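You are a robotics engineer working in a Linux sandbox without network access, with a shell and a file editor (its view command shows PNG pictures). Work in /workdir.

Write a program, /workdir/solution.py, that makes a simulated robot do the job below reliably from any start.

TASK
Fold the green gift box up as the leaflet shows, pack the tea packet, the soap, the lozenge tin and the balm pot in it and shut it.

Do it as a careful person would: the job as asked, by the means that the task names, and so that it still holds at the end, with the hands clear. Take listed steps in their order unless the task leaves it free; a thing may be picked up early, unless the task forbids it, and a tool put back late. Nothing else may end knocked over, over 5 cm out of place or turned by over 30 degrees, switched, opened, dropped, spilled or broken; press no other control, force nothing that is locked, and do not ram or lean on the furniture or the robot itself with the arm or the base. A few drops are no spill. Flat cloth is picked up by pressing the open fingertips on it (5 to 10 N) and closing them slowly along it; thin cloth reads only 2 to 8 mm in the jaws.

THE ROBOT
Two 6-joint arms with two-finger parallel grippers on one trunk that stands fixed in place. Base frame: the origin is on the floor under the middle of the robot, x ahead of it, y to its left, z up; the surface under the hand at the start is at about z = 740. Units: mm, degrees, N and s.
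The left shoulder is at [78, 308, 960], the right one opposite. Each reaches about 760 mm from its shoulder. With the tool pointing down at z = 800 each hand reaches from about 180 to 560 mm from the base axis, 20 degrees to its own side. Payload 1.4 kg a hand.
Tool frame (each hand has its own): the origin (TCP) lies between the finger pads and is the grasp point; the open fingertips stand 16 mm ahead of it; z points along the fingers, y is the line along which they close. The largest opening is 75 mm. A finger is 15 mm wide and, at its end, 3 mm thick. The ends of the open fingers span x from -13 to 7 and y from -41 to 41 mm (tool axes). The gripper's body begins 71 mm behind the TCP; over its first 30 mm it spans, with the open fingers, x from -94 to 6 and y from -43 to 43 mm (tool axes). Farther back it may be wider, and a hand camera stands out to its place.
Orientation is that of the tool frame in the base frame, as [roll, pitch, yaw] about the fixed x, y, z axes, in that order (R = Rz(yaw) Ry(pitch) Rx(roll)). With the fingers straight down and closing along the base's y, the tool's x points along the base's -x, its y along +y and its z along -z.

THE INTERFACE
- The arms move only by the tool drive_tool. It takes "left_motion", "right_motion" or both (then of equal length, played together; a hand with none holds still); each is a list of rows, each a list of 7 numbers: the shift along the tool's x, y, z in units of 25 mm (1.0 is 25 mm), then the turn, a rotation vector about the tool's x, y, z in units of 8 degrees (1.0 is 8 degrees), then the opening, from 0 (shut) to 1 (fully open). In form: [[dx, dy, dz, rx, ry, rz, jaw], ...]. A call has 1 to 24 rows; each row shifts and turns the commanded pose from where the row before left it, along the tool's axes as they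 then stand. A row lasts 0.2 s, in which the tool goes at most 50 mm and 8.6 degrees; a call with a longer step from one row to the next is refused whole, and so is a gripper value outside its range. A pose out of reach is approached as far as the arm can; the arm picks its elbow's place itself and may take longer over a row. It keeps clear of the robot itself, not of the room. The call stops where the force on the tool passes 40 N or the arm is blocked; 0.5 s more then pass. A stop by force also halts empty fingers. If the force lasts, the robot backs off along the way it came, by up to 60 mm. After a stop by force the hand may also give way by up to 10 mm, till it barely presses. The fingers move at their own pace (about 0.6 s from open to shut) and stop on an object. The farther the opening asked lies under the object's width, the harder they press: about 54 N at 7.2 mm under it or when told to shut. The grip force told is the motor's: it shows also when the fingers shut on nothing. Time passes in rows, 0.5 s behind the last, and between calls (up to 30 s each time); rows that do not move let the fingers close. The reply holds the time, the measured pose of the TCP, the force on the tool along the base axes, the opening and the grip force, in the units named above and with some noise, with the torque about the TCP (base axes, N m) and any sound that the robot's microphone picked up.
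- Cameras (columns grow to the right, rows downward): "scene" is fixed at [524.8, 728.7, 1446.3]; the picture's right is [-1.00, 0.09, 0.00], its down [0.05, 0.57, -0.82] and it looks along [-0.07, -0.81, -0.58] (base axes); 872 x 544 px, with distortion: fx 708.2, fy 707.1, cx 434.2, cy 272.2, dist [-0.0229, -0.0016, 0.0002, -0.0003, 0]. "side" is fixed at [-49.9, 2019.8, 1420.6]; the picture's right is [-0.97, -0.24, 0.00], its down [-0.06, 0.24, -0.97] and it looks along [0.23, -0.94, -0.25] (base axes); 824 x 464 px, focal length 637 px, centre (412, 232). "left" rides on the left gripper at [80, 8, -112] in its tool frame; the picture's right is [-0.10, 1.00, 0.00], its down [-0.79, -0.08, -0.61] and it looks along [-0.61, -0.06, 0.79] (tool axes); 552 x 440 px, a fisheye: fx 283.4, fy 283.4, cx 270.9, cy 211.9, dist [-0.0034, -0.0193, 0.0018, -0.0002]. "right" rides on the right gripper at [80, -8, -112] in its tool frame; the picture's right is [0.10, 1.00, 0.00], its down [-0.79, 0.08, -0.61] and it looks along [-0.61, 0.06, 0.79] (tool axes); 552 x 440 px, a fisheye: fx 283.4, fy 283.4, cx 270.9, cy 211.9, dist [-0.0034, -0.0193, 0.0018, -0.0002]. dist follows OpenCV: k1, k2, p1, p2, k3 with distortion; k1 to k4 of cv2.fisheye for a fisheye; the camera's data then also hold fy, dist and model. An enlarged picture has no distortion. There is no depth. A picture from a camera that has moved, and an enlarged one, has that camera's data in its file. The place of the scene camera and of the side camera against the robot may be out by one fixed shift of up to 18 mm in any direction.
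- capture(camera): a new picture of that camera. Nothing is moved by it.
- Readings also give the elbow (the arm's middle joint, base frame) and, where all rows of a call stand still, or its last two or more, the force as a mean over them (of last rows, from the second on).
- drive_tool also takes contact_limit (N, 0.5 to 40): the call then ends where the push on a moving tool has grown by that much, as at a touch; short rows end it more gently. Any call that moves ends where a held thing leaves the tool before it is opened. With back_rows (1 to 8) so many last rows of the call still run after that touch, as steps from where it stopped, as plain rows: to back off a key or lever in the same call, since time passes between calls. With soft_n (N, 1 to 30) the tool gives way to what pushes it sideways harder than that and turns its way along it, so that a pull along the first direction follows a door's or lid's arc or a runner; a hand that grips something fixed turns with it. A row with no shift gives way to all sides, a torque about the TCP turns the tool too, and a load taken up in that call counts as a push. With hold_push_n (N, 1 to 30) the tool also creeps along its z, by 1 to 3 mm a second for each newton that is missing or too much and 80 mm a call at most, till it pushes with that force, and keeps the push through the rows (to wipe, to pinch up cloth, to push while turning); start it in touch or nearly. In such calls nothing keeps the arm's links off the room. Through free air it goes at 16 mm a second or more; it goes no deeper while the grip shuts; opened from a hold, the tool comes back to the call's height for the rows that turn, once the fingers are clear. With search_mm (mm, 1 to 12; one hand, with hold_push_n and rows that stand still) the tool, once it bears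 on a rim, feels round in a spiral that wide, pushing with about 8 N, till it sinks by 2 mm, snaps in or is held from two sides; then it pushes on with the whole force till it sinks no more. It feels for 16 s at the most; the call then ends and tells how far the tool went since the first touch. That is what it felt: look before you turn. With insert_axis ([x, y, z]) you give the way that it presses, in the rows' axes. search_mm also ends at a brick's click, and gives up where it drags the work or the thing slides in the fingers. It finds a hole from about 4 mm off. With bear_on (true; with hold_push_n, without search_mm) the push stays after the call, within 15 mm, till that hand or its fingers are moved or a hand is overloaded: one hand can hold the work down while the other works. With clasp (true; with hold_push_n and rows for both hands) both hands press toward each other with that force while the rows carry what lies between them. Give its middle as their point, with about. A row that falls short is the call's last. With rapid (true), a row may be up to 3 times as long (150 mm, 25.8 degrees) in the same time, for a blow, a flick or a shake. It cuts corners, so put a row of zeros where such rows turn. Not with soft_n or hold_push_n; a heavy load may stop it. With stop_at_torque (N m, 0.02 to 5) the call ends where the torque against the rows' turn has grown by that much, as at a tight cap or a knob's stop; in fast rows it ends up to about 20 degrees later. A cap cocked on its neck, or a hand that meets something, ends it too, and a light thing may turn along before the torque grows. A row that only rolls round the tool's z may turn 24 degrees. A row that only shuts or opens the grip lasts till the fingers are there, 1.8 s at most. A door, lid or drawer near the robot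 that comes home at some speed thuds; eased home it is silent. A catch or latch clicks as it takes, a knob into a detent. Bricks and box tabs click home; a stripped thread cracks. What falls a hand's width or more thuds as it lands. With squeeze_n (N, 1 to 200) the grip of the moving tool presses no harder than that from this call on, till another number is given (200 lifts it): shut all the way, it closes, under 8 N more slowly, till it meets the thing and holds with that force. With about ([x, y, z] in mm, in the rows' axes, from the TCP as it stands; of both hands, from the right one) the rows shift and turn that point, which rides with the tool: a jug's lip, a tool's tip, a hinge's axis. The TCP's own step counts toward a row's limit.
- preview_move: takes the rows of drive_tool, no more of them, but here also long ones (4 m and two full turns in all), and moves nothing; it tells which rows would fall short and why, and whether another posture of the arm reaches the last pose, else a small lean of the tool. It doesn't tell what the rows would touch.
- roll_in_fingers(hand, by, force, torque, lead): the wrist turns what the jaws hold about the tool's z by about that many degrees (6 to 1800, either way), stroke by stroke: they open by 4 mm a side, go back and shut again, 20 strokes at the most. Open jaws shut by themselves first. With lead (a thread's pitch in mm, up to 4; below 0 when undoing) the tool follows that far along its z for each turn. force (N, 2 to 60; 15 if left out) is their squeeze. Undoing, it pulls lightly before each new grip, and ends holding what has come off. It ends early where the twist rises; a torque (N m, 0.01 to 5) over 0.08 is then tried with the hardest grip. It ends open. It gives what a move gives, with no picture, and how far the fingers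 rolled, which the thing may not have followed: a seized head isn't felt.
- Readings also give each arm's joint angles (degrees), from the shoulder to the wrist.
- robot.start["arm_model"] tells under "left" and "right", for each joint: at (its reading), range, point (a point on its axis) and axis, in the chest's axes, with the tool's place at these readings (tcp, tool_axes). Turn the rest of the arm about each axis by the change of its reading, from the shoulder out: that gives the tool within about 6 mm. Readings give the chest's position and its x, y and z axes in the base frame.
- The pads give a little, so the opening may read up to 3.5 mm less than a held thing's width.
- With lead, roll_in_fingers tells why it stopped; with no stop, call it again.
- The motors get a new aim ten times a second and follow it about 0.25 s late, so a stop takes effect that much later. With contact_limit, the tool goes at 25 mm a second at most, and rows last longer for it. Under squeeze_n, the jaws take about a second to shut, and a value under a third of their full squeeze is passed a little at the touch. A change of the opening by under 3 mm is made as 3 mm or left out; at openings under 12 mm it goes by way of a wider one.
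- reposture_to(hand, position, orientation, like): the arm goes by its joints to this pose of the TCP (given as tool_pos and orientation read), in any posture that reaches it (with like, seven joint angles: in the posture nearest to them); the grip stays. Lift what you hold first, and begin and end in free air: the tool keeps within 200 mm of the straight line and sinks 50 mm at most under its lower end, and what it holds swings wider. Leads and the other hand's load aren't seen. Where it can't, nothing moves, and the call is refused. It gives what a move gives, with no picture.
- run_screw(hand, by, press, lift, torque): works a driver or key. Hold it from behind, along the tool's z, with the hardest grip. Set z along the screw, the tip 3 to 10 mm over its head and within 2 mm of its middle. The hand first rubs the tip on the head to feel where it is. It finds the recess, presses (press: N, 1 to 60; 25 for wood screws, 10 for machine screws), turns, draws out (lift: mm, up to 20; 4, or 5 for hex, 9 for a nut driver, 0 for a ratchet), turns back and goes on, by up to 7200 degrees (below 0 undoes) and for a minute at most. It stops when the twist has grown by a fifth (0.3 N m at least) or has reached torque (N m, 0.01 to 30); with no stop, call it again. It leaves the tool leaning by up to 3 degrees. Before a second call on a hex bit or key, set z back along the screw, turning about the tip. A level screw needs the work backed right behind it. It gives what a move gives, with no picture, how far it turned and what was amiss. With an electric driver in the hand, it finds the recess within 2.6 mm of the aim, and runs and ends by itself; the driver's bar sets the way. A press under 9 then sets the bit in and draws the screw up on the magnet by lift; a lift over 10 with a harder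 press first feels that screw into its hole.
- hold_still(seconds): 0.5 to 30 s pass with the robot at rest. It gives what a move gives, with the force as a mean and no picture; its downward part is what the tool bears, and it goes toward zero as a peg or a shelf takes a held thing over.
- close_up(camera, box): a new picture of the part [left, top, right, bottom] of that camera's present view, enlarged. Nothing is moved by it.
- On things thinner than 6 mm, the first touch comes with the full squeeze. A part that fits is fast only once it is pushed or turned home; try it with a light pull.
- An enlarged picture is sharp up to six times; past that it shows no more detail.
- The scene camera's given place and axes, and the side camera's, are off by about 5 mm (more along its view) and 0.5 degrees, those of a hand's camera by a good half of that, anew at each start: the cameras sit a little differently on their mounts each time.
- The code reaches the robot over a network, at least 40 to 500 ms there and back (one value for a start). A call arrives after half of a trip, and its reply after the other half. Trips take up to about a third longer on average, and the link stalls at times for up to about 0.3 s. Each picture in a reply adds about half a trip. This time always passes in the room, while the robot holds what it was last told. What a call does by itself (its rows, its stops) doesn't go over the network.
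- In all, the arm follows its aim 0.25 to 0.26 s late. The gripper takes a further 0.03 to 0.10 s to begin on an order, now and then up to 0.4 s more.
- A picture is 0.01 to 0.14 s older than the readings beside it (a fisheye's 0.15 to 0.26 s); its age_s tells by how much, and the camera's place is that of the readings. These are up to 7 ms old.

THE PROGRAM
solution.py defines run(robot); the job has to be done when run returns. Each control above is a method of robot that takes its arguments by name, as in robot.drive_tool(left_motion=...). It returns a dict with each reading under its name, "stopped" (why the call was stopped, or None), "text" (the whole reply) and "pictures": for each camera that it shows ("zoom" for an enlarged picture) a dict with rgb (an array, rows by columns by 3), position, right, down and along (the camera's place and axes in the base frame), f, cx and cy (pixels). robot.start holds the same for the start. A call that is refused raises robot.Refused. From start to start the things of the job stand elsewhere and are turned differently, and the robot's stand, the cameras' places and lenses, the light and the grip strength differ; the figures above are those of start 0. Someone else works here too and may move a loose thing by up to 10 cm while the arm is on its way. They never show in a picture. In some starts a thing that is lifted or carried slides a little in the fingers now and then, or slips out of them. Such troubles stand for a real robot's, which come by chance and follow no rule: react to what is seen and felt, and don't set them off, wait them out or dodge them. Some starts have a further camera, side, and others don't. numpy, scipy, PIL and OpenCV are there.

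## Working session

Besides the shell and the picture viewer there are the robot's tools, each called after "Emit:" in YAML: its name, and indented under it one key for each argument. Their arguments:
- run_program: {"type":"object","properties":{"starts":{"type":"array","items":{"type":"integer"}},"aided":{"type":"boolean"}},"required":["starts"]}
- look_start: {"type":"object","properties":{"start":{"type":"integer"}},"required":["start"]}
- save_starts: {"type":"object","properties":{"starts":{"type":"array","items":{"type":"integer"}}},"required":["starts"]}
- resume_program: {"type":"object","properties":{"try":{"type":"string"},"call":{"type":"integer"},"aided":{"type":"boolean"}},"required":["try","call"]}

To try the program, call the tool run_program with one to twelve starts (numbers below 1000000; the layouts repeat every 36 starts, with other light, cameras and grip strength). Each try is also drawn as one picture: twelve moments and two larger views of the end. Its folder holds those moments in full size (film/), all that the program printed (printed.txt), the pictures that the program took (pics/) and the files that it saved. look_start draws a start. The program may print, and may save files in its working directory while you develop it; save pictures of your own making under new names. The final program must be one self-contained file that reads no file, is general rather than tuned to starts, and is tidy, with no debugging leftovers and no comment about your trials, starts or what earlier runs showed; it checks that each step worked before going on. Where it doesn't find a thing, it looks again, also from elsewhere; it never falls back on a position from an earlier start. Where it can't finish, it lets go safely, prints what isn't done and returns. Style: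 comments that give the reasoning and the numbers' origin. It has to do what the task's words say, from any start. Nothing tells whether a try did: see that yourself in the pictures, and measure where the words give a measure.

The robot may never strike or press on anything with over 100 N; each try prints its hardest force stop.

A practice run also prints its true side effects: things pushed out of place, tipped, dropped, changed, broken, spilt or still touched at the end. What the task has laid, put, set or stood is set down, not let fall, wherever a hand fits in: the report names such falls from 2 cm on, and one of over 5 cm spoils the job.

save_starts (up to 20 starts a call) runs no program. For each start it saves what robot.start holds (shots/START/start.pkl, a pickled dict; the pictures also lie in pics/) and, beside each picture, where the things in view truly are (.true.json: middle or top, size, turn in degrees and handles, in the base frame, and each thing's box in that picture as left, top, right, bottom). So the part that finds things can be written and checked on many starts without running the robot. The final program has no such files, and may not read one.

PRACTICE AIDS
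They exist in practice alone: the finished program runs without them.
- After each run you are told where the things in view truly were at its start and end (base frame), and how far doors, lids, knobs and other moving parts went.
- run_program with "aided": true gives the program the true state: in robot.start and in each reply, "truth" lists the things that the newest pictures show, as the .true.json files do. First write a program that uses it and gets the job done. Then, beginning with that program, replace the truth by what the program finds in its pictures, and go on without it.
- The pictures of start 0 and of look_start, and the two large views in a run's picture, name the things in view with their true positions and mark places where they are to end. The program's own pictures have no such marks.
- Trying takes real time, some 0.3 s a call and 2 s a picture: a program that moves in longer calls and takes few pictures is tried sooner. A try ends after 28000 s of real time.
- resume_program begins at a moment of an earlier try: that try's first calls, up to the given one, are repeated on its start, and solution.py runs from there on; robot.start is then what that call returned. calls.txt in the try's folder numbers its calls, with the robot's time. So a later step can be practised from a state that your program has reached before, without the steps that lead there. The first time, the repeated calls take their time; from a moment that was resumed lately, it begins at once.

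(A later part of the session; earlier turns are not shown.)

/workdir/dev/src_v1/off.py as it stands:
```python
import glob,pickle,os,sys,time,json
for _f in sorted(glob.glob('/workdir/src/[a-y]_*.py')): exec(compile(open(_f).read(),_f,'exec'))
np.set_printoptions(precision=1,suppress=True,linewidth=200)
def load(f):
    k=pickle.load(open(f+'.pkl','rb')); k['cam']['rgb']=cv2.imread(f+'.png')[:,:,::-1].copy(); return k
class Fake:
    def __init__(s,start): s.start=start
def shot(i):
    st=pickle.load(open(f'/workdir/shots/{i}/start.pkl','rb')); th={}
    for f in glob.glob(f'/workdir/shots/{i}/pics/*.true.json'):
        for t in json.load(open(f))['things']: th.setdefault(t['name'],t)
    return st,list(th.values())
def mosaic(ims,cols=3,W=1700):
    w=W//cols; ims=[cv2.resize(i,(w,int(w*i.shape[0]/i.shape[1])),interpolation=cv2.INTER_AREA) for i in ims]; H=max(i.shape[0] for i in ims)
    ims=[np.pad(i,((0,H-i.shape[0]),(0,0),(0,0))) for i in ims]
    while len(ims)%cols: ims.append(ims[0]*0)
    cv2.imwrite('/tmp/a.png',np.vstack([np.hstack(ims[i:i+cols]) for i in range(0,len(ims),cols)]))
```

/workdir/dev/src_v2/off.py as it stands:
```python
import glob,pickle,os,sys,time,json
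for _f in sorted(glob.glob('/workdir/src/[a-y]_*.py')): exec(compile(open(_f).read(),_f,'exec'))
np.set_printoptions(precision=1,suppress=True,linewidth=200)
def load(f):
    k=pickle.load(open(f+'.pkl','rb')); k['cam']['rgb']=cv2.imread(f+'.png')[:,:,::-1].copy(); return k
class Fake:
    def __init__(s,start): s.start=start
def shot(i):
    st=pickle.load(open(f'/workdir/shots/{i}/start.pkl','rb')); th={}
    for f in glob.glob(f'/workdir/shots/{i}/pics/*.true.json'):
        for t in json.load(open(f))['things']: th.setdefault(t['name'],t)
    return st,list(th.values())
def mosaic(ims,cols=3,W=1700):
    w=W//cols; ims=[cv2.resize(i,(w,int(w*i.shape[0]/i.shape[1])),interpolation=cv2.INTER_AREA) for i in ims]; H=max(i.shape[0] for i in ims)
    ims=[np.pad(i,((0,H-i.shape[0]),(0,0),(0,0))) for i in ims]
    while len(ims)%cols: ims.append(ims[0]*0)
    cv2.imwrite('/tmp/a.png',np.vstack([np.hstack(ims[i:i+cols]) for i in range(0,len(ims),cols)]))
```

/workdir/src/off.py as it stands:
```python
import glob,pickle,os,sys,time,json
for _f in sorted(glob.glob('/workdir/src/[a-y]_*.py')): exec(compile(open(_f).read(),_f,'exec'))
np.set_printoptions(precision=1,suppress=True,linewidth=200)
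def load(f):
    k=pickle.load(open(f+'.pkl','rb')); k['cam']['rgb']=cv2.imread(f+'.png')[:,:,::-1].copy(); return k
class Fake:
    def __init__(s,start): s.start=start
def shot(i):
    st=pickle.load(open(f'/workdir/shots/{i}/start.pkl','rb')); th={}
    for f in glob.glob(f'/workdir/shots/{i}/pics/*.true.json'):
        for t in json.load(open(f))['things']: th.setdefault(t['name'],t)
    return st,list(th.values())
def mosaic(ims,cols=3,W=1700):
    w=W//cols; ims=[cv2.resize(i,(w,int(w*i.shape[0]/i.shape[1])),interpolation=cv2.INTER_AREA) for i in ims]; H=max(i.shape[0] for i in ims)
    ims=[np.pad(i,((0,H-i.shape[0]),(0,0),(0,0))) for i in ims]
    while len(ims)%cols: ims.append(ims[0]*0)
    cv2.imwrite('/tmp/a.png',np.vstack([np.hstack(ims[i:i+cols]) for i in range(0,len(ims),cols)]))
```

View /tmp/a.png

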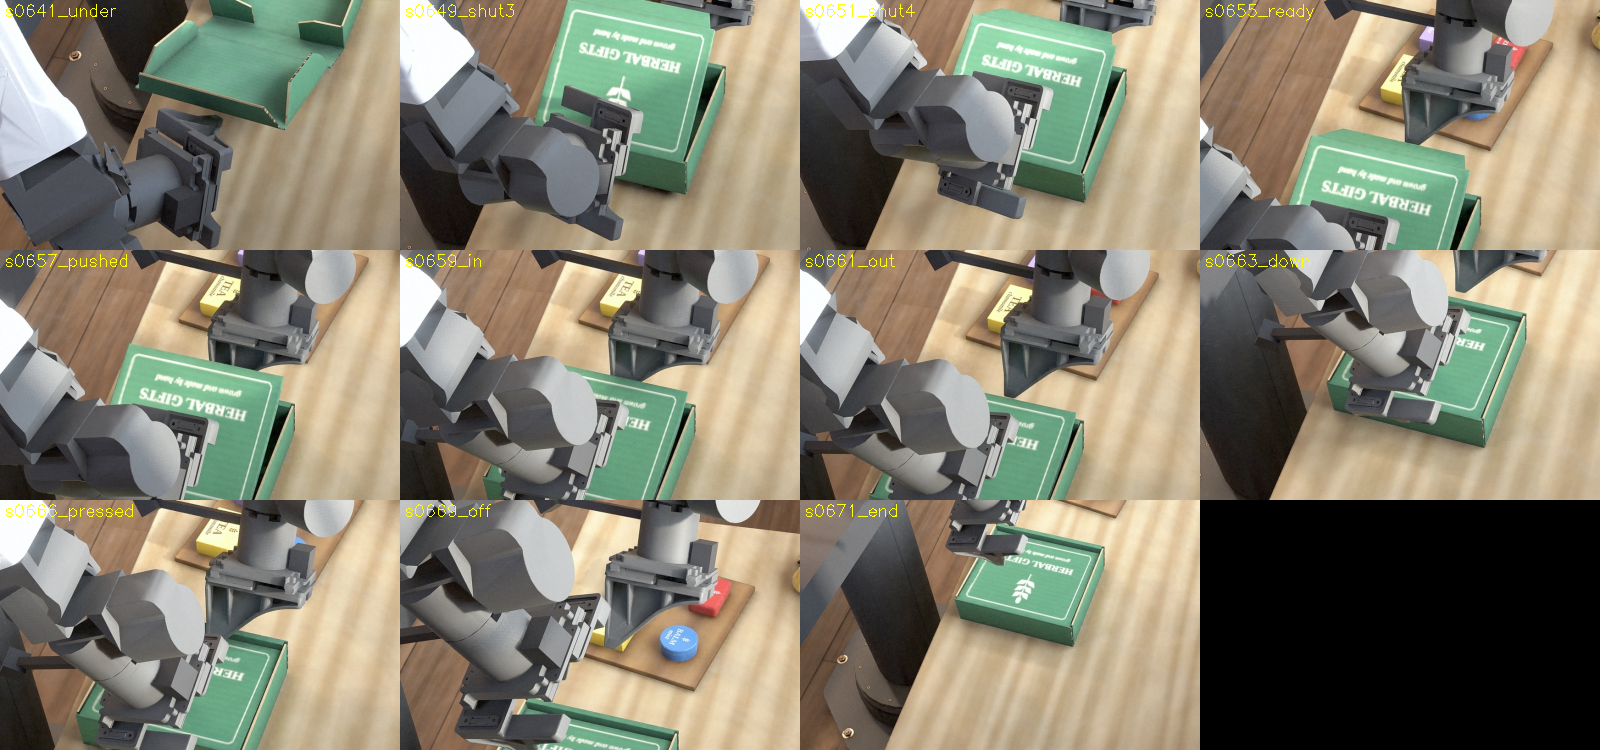

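```bash
cd /workdir
cp -r src dev/src_v3; for r in 027 034 035 036; do echo --- $r; sed -n '/^def script/,$p' runs/${r}_start6/solution.py | grep -v ^CHECK | grep -E "pinch|crease|break|carry" | cut -c1-150; done; grep -h -o "NOTE.*" runs/0[23]*/log.txt | cut -c9-190 | sed 's/[0-9.]\+/N/g' | sort | uniq -c | sort -rn | head -8; grep -h -E "tilted|peak|seen" runs/02[12]_start6/log.txt runs/03[4689]_start6/log.txt | sed -E 's/ F\[[^]]*\]//; s/ lag\[[^]]*\]//' | cut -c1-110 | head -70
```

```text
--- 027
    for fold in('right side','left side'): j.crease(fold)
    j.carry(lying(425,-230,175))
    j.carry(lying(425,-230,190))
    j.carry(lying(405,-175,190))
        if j.flap('inner')[1]>27: break
        j.pinch('inner',most=85,most_tilt=36)
--- 034
--- 035
--- 036
        if lead > 56 and tilt >= 24: break
      7  ['right hand out of reach, approached as far as the arm can: row N (row N: the arm would meet the other arm; short by N mm and N degrees)']
      3  ['stopped in row N (left hand): the held thing left the tool; the commanded pose is now the measured one']
      1  ['stopped in row N (right hand): the force on the tool passed its limit at N N (the readings are from after the stop); the commanded pose is now the me']
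      1  ['heard: thud']
      1  ['heard: click, click']
73 seen | 446 -226 174 rs:78 rfe:-3 rbe:-4
89 seen | 441 -226 175 
105 seen | 431 -225 176 
73 seen | 446 -226 174 rs:78 rfe:-3 rbe:-4
81 tilted 40 w62 r[-60,-0,-4] w38/0 | 448 -226 174 ls:2
82 peak 56 r[-60,-0,-4] w38/0 | 448 -226 174 
85 seen | 445 -225 175 
93 tilted 40 w62 r[-66,-3,-4] w50/3 | 439 -225 175 ls:48
94 peak 58 r[-66,-3,-4] w50/3 | 435 -225 176 ls:44
97 seen | 428 -225 176 ls:21
104 tilted 40 w54 r[-57,1,-4] w53/5 | 425 -225 176 ls:70
105 peak 86 r[-57,1,-4] w53/5 | 425 -225 176 
108 seen | 415 -224 177 ls:35
114 tilted 24 w55 r[-46,-1,-4] w59/2 | 414 -224 177 ls:75
115 peak 82 r[-46,-1,-4] w59/2 | 414 -224 177 ls:80
118 seen | 411 -223 178 ls:42
124 seen | 432 -226 175 rs:78
130 tilted 24 w54 r[-46,1,-3] w41/0 | 433 -226 175 ls:100
132 peak 127 r[-46,1,-3] w23/5 | 433 -226 175 ls:136 lfe:-2 lbe:-2
135 seen | 427 -224 175 ls:73
143 tilted 24 w57 r[-43,-2,-1] w30/5 | 429 -224 175 ls:137
144 peak 88 r[-43,-2,-1] w30/5 | 429 -224 175 
147 seen | 425 -223 176 ls:76
161 seen | 458 -245 166 
174 seen | 412 -255 176 
180 seen | 440 -229 201 rs:78
194 seen | 475 -187 196 
207 seen | 416 -180 199 
215 seen | 434 -227 175 rs:78
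223 tilted 40 w64 r[-3,-114,-1] w54/6 | 434 -227 175 top:17 inn:35 rs:69 ls:68
224 peak 52 r[-3,-114,-1] w54/6 | 434 -227 175 
227 seen | 434 -231 175 top:4 inn:14
235 tilted 40 w61 r[-1,-104,-2] w58/6 | 434 -231 175 top:13 inn:57 rs:60 rfe:13 ls:59 lfe:13
236 peak 72 r[-1,-104,-2] w58/6 | 434 -231 175 
239 seen | 434 -236 175 top:5 inn:27 rfe:10 lfe:10
247 tilted 40 w50 r[1,-98,0] w57/5 | 434 -236 175 fro:5 top:14 inn:61 rs:38 rfe:18 ls:37 lfe:18
248 peak 96 r[1,-98,0] w57/5 | 434 -236 175 
251 seen | 433 -244 175 fro:-0 top:5 inn:31 rs:60 rfe:10 ls:59 lfe:10
259 tilted 28 w54 r[-1,-94,0] w60/10 | 433 -244 175 fro:2 top:12 inn:61 rs:46 rfe:14 ls:44 lfe:14
260 peak 86 r[-1,-94,0] w60/10 | 433 -244 175 
263 seen | 432 -258 175 fro:-0 top:5 inn:32 rs:60 rfe:10 ls:59 lfe:10
269 seen | 414 -252 178 
275 tilted 24 w56 r[-1,-92,-1] w61/5 | 414 -252 178 top:12 inn:59 rs:52 rfe:13 ls:51 lfe:12
276 peak 81 r[-1,-92,-1] w61/5 | 414 -252 178 
279 seen | 414 -255 178 top:5 inn:32 rs:60 rfe:10 ls:59 lfe:10
326 seen | 419 -183 187 fro:52 top:31 inn:72 rs:83 rfe:84 ls:83 lfe:82 lbe:77
280 tilted 40 w49 inside 31 r[22,-100,-1] w40/0 | 415 -188 187 top:18 inn:88 rs:80 rfe:81 rbe:83 ls:82 lfe:76 
298 seen | 416 -196 187 
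339 tilted 40 w63 r[19,-65,1] w54/6 | 429 -206 187 fro:50 top:77 inn:34 rs:83 rfe:94 rbe:82 ls:82 lfe:95 lbe:7
340 peak 58 r[19,-65,1] w54/6 | 429 -206 187 
343 seen | 430 -214 187 fro:23 top:50 inn:38 rfe:84 lfe:82
350 tilted 40 w60 r[22,-57,1] w45/0 | 430 -214 187 fro:87 top:47 rfe:95 lfe:100
351 peak 76 r[22,-57,1] w45/0 | 430 -214 187 fro:91 rfe:98 lfe:101
354 seen | 431 -216 187 fro:45 rfe:84 lfe:82
381 seen | 439 -210 187 top:75
408 tilted 40 w56 r[1,241,1] w38/0 | 440 -213 187 
410 peak 134 r[1,241,0] w23/0 | 440 -214 187 
413 seen | 440 -214 187 
422 tilted 40 w55 r[-1,247,1] w48/5 | 440 -214 187 tuc:61
423 peak 77 r[-1,247,1] w48/5 | 440 -214 187 
426 seen | 439 -207 187 tuc:30
435 tilted 28 w51 r[2,235,-0] w39/0 | 439 -207 187 tuc:100
437 peak 136 r[2,235,-1] w24/0 | 439 -207 187 tuc:127
440 seen | 438 -203 187 tuc:68
450 tilted 32 w62 r[59,213,2] w38/0 | 437 -204 187 rw:6
451 peak 52 r[59,213,2] w38/0 | 437 -204 187 
454 seen | 438 -204 187 
463 tilted 32 w59 r[61,211,2] w53/5 | 437 -204 187 rw:61
464 peak 64 r[61,211,2] w53/5 | 437 -204 187 
467 seen | 437 -203 187 rw:30
```

```bash
cd /workdir/src; cat t3.py; cat t4.py | head -20; python3 t3.py 049 576 589 2>&1 | tail -5
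```

```text
# t3.py run n... : replay saved looks offline, draw overlays
exec(open('/workdir/src/off.py').read())
ims=[]
for n in sys.argv[2:]:
    st,ps,truth=pickle.load(open(glob.glob(f'/workdir/runs/{sys.argv[1]}*/k{int(n):04d}.pk')[0],'rb'))
    j=restore(pickle.loads(st),Fake(None)); b=j.box
    pics=[b.prepare({**d,'rgb':cv2.imdecode(e,1)},a and getattr(j,a)) for d,e,a in ps]
    t=time.time(); ok=b.learn(pics); ta=true_angles(truth) if truth else {}
    print(n,ok,b.agreement,round(time.time()-t,1),b.state[:3],true_box(truth) if truth else '',' '.join(f'{SHORT[f]}:{b.angle(f):.0f}'+(f'({ta[f]:.0f})' if abs(ta.get(f,b.angle(f))-b.angle(f))>2 else '') for f in FOLDS))
    ims+=[overlay(b,p) for p in pics]
mosaic(ims,int(os.environ.get('C',2)),int(os.environ.get('W',1600)))
from off import *
ims=[]
for i in range(36):
    st,th=shot(i); th={t['name']:t for t in th}; j=Job(Fake(st)); p=j.box.prepare(st['pictures']['scene']); j.box.find_flat_blank(p); j.box.learn([p])
    out=[]; t0=time.time(); pts=[j.box.outline()]; d0=j.box.pose[:2,3]-th['green gift box']['centre'][:2]
    for g in GOODS:
        q=find_good([p],g,np.array([420,0,BOARD]),380); t=th[g.name]
        if q is None: out.append(f'--{find_good.shares}')
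        else:
            e=np.linalg.norm(q[:2,3]-t['centre'][:2]-d0); pts.append(apply(q,good_outline(g)[0]))
            out.append(f"{'BAD' if e>10 else ''}{e:.0f}/{wrap(heading(*q[:2,0])-t['yaw'],180) if g.size[0]!=46 else 0:.0f}{find_good.shares}")
    n,d=find_edge(p,pts[0]); print(i,*out,round(heading(*n[:2])),round(d),round((pts[0]@n).min()-d))
    x,y=np.meshgrid(np.arange(100,850,2.5),np.arange(300,-700,-2.5)); im=np.uint8(p.sample(p.rgb,p.pixels(np.stack([x,y,x*0+TABLE],-1))))[:,:,::-1].copy()
    f=lambda v:(int((v[0]-100)/2.5),int((300-v[1])/2.5)); a=np.cross(UP,n)
    cv2.line(im,f(n*d+a*900),f(n*d-a*900),(0,0,255),1)
    for v in np.vstack(pts[1:] or pts): cv2.circle(im,f(v),1,(255,255,255),-1)
    cv2.line(im,f((600,300)),f((600,-700)),(255,0,0),1); cv2.putText(im,str(i),(3,20),0,.8,(0,255,255),2); ims.append(im)
mosaic(ims,9,1800)
576 True (312, 383) 1.5 [ 416.8 -211.1 -153.2] [ 419.  -207.3  206.8] fro:88 top:87(84) inn:89(95) bac:0 lid:0 tuc:57 rs:90 rfe:78(90) rbe:3(94) rw:101 ls:89 lfe:85 lbe:74 lw:100
589 True (292, 351) 1.2 [ 374.8 -209.7 -157.4] [ 376.2 -206.1  202.7] fro:104 top:87(84) inn:89(95) bac:0 lid:0 tuc:57 rs:90 rfe:73 rbe:94 rw:101 ls:89 lfe:85 lbe:74 lw:100
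```

View /tmp/a.png

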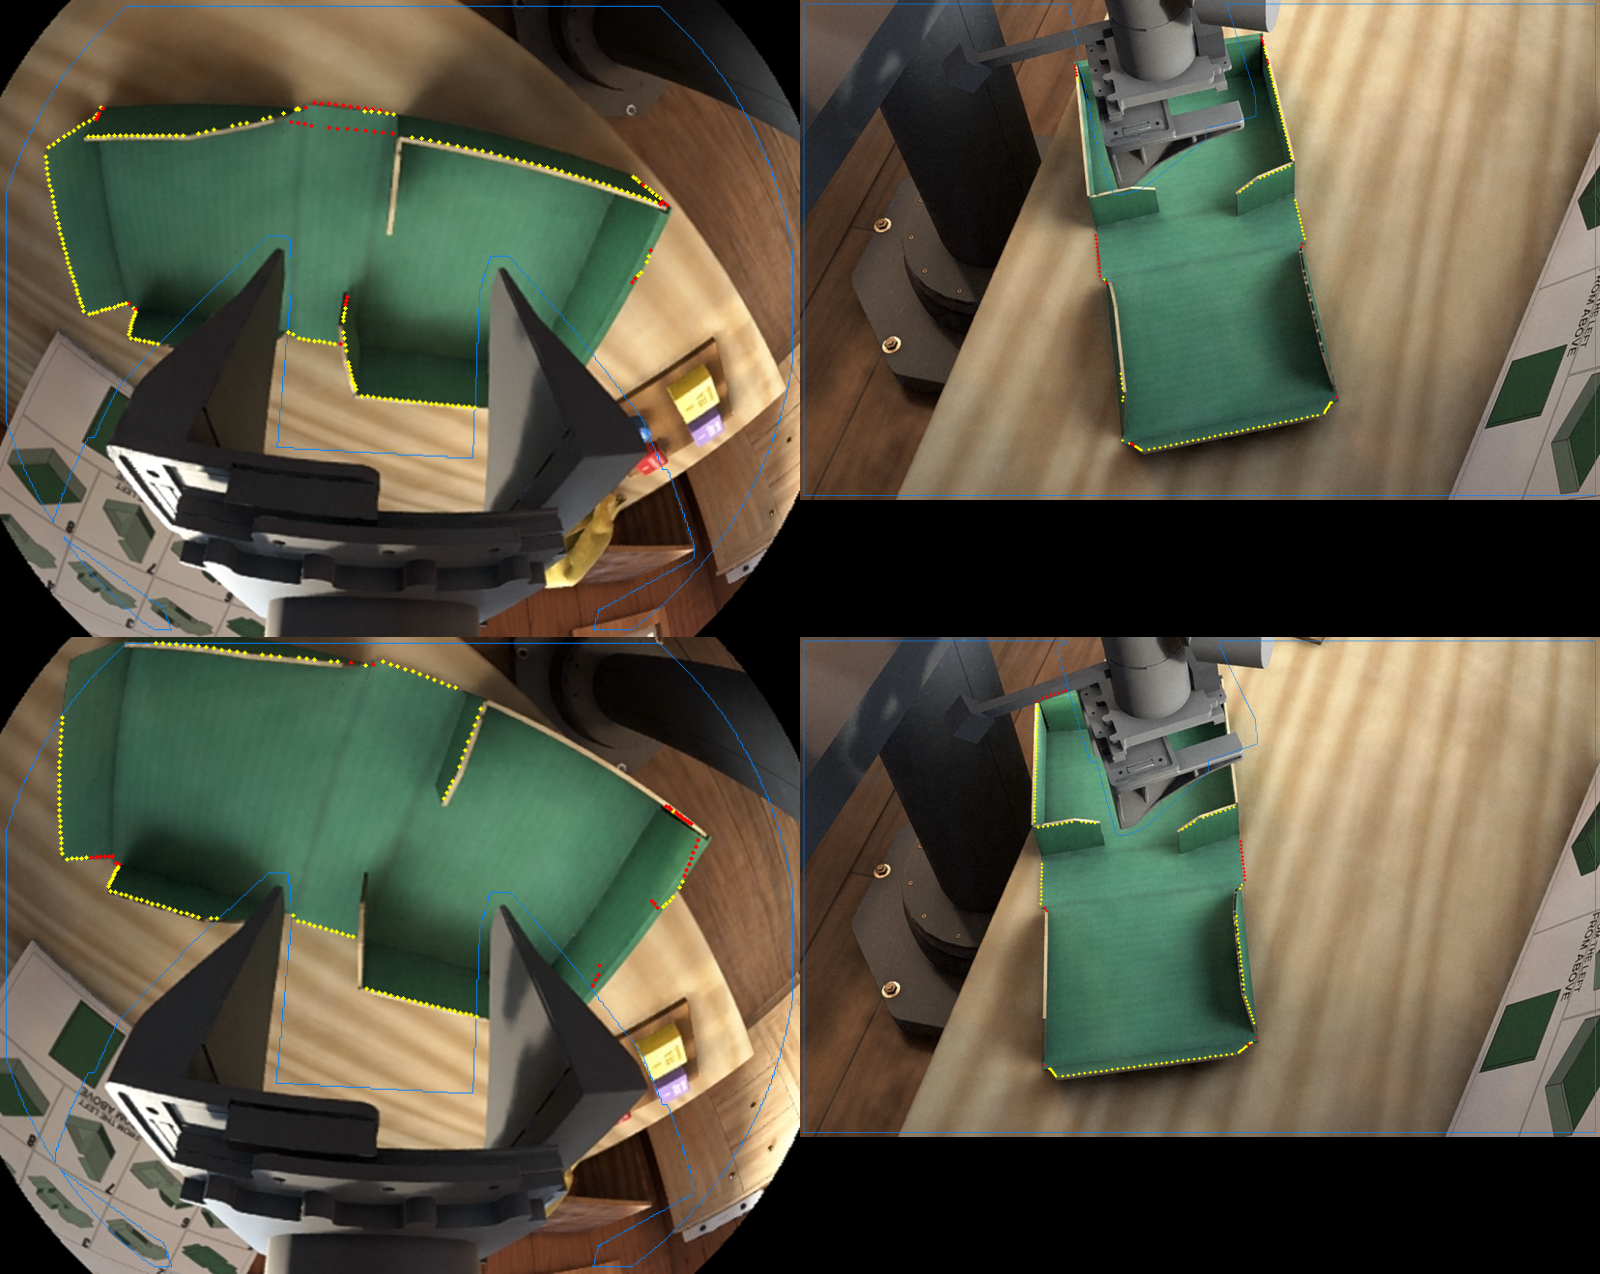

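```bash
cd /workdir; sed -n '/^def script/,$p' runs/036_start6/solution.py | grep -v ^CHECK | head -32; for r in 027 036; do grep -v -E " look " runs/${r}_start6/log.txt | sed -E 's/ F\[[^]]*\]//' | cut -c1-130 | head -42; done
```

```text
def script(j):
    global TRUTH
    self=j; fold='inner'; press=22
    arm, box, panel = self.right, self.box, PANELS[fold]
    side = easy_side(arm, self.at(*panel.hinge), box.pose[:3, :3] @ panel.out)
    length, start = self.flap(fold)
    edge = length * max(0, cos(start))
    inside = min(WIDE - edge - 3, 0.85 * length)
    hinge = panel.hinge + HALF * UP + 22 * X
    def way(tilt, width, press=0.0, foot=inside):
        return stand(hinge - foot * panel.out, panel.out, tilt, width, side, press)
    first=2
    wide = way(first, WIDE, foot=min(inside, WIDE - edge - 15))
    self.hover(arm, wide)
    self.land(arm, lifted(wide, 6))
    down = way(first, WIDE)
    self.play(arm, lifted(down, 4), *bearing(down, press), speed=10)
    width = inside + edge
    self.play(arm, way(first, width, press)._replace(jaw=width - 32, at=down.at), squeeze_n=9)
    ways, tilt, lead = [], 4, start
    while tilt < 40:
        tilt += 4
        lead = asin(min(0.95, sin(start - first) + inside * (sin(tilt) - sin(first)) / length))
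        width = min(width, inside * cos(tilt) + length * cos(lead))
        ways.append(way(tilt, width - 4, press)._replace(jaw=inside + edge - 32))
        if lead > 56 and tilt >= 24: break
    self.play(arm, *ways)
    note(f'tilted {tilt} w{width:.0f} inside {inside:.0f}',True)
    self.play(arm, way(0, inside+6, press))
    note('level',True)
    self.play(arm, way(-1, inside, press), squeeze_n=200)
    note('touch',True)
155 over r[38,-1,2] lag[-7,1,-1] w27/4 | 425 -223 176 rs:147 rfe:-18 rbe:-18 ls:76
157 flat r[63,1,7] lag[-22,-1,-4] w21/7 | 425 -223 176 rs:142 rfe:-12 rbe:-13
160 seen | 431 -225 175 rs:82 rfe:-5 rbe:-5
167 over r[-32,-4,0] lag[1,4,0] w28/5 | 430 -225 176 ls:144 lfe:-10 lbe:-10
169 flat r[-57,-3,5] lag[16,3,-3] w21/6 | 429 -225 176 ls:142
172 seen | 413 -224 178 ls:82 lfe:0 lbe:0
== mark sides call 173 t 265.6
176 carried r[77,-2,21] lag[-2,0,-3] w2/17 | 424 -226 175 rs:89
179 seen | 424 -226 175 rs:82
margins [54, 54, 50, 50, 53, 37, 36, 52, 50, 35]
185 ear0 r[91,-103,21] lag[-1,1,1] w2/33 | 424 -226 174 rs:87
188 ear1 r[79,-40,19] lag[-2,-5,4] w2/34 | 422 -227 173 rfe:159
189 ear2 r[60,-76,105] lag[-2,-0,-2] w74/0 | 422 -225 173 rs:82 rfe:82
191 seen | 422 -225 173 
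margins [2, 2, 26, 27, 28, 27, 27, 28, 27, 13]
195 ear0 r[-86,-131,21] lag[-1,2,1] w2/33 | 421 -225 173 ls:87
198 ear1 r[-64,-24,20] lag[-5,4,3] w2/33 | 423 -229 175 lfe:154
199 ear2 r[-30,-81,108] lag[-2,2,-3] w75/0 | 423 -230 175 ls:82 lfe:82
201 seen | 423 -230 175 
204 carried r[83,18,20] lag[-0,1,-2] w2/24 | 426 -226 190 rs:89
207 seen | 426 -226 190 rs:82
margins [48, 48, 56, 54, 55, 53, 53, 54, 54, 38]
212 ear0 r[90,101,21] lag[0,1,1] w2/32 | 427 -226 190 rs:87
215 ear1 r[77,41,20] lag[0,4,2] w2/33 | 425 -225 191 rbe:158
216 ear2 r[57,74,104] lag[0,2,-1] w75/0 | 426 -225 191 rs:83 rbe:84
218 seen | 426 -225 191 
margins [22, 22, 28, 29, 29, 28, 28, 29, 29, 15]
223 ear0 r[-87,124,21] lag[-0,-0,1] w2/54 | 426 -224 191 ls:87
226 ear1 r[-66,27,19] lag[-4,-2,4] w2/33 | 435 -208 182 lbe:147
227 ear2 r[-38,79,104] lag[1,-1,0] w75/0 | 435 -208 182 ls:83 lbe:75
229 seen | 435 -208 182 
232 carried r[115,-23,19] lag[-0,-1,-1] w2/24 | 407 -177 188 rs:89
235 seen | 407 -177 188 rs:83
== mark ears call 236 t 394.8
244 tilted 36 w62 r[28,-109,-0] lag[-6,1,1] w36/0 | 406 -175 188 ls:92 lfe:90
245 peak 56 r[28,-109,-0] lag[-6,1,1] w36/0 | 406 -175 188 
248 seen | 413 -181 187 rs:80 rfe:81 ls:83 lfe:82
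256 tilted 36 w62 r[23,-109,-1] lag[-1,1,2] w61/5 | 413 -179 187 top:22 inn:32
257 peak 58 r[23,-109,-1] lag[-1,1,2] w61/5 | 413 -179 187 
260 seen | 414 -182 187 top:6 inn:11
266 tilted 36 w60 r[24,-107,-0] lag[-2,4,1] w55/6 | 414 -183 187 top:19 inn:46
267 peak 72 r[24,-107,-0] lag[-2,4,1] w55/6 | 414 -183 187 
280 tilted 40 w49 inside 31 r[22,-100,-1] lag[0,1,2] w40/0 | 415 -188 187 top:18 inn:88 rs:80 rfe:81 rbe:83 ls:82 lfe:76 lbe:75
282 level r[22,-104,-0] lag[0,5,1] w37/0 | 415 -188 187 top:12 inn:66
284 touch r[21,-104,-0] lag[1,4,1] w31/0 | 415 -188 187 top:14 inn:70
286 close25 r[21,-102,-0] lag[1,2,1] w27/12 | 415 -188 187 top:20 inn:73
288 close19 r[21,-107,-1] lag[1,0,1] w21/14 | 416 -190 187 
290 close10 r[21,-114,-1] lag[1,-1,1] w13/14 | 416 -193 187 top:18
292 close0 r[21,-120,-0] lag[1,-3,1] w4/54 | 417 -195 187 inn:75
294 roll r[20,-118,1] lag[2,-5,-0] w4/54 | 417 -195 187 top:38
296 off r[21,-117,94] lag[1,2,-3] w60/0 | 416 -196 187 top:16 inn:44
298 seen | 416 -196 187 
== mark braked call 299 t 477.1
end 477.1 real 64
```

```bash
cd /workdir && ls && ls src && wc -l src/*.py && cat mk lg
```

```text
__pycache__
dev
pics
runs
shots
solution.py
src
start0
a_core.py
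b_box.py
c_see.py
d_goods.py
e1.py
e2.py
e3.py
e4.py
e5.py
e6.py
e_job.py
lg
mk
mos.py
off.py
t1.py
t2.py
t3.py
t4.py
t5.py
y_draw.py
z_dev.py
  350 src/a_core.py
  130 src/b_box.py
  406 src/c_see.py
  110 src/d_goods.py
   10 src/e1.py
   28 src/e2.py
   19 src/e3.py
    3 src/e4.py
   25 src/e5.py
   94 src/e6.py
  378 src/e_job.py
   16 src/mos.py
   17 src/off.py
    8 src/t1.py
   19 src/t2.py
   11 src/t3.py
   18 src/t4.py
   11 src/t5.py
   32 src/y_draw.py
   69 src/z_dev.py
 1754 total
cat: lg: No such file or directory
```

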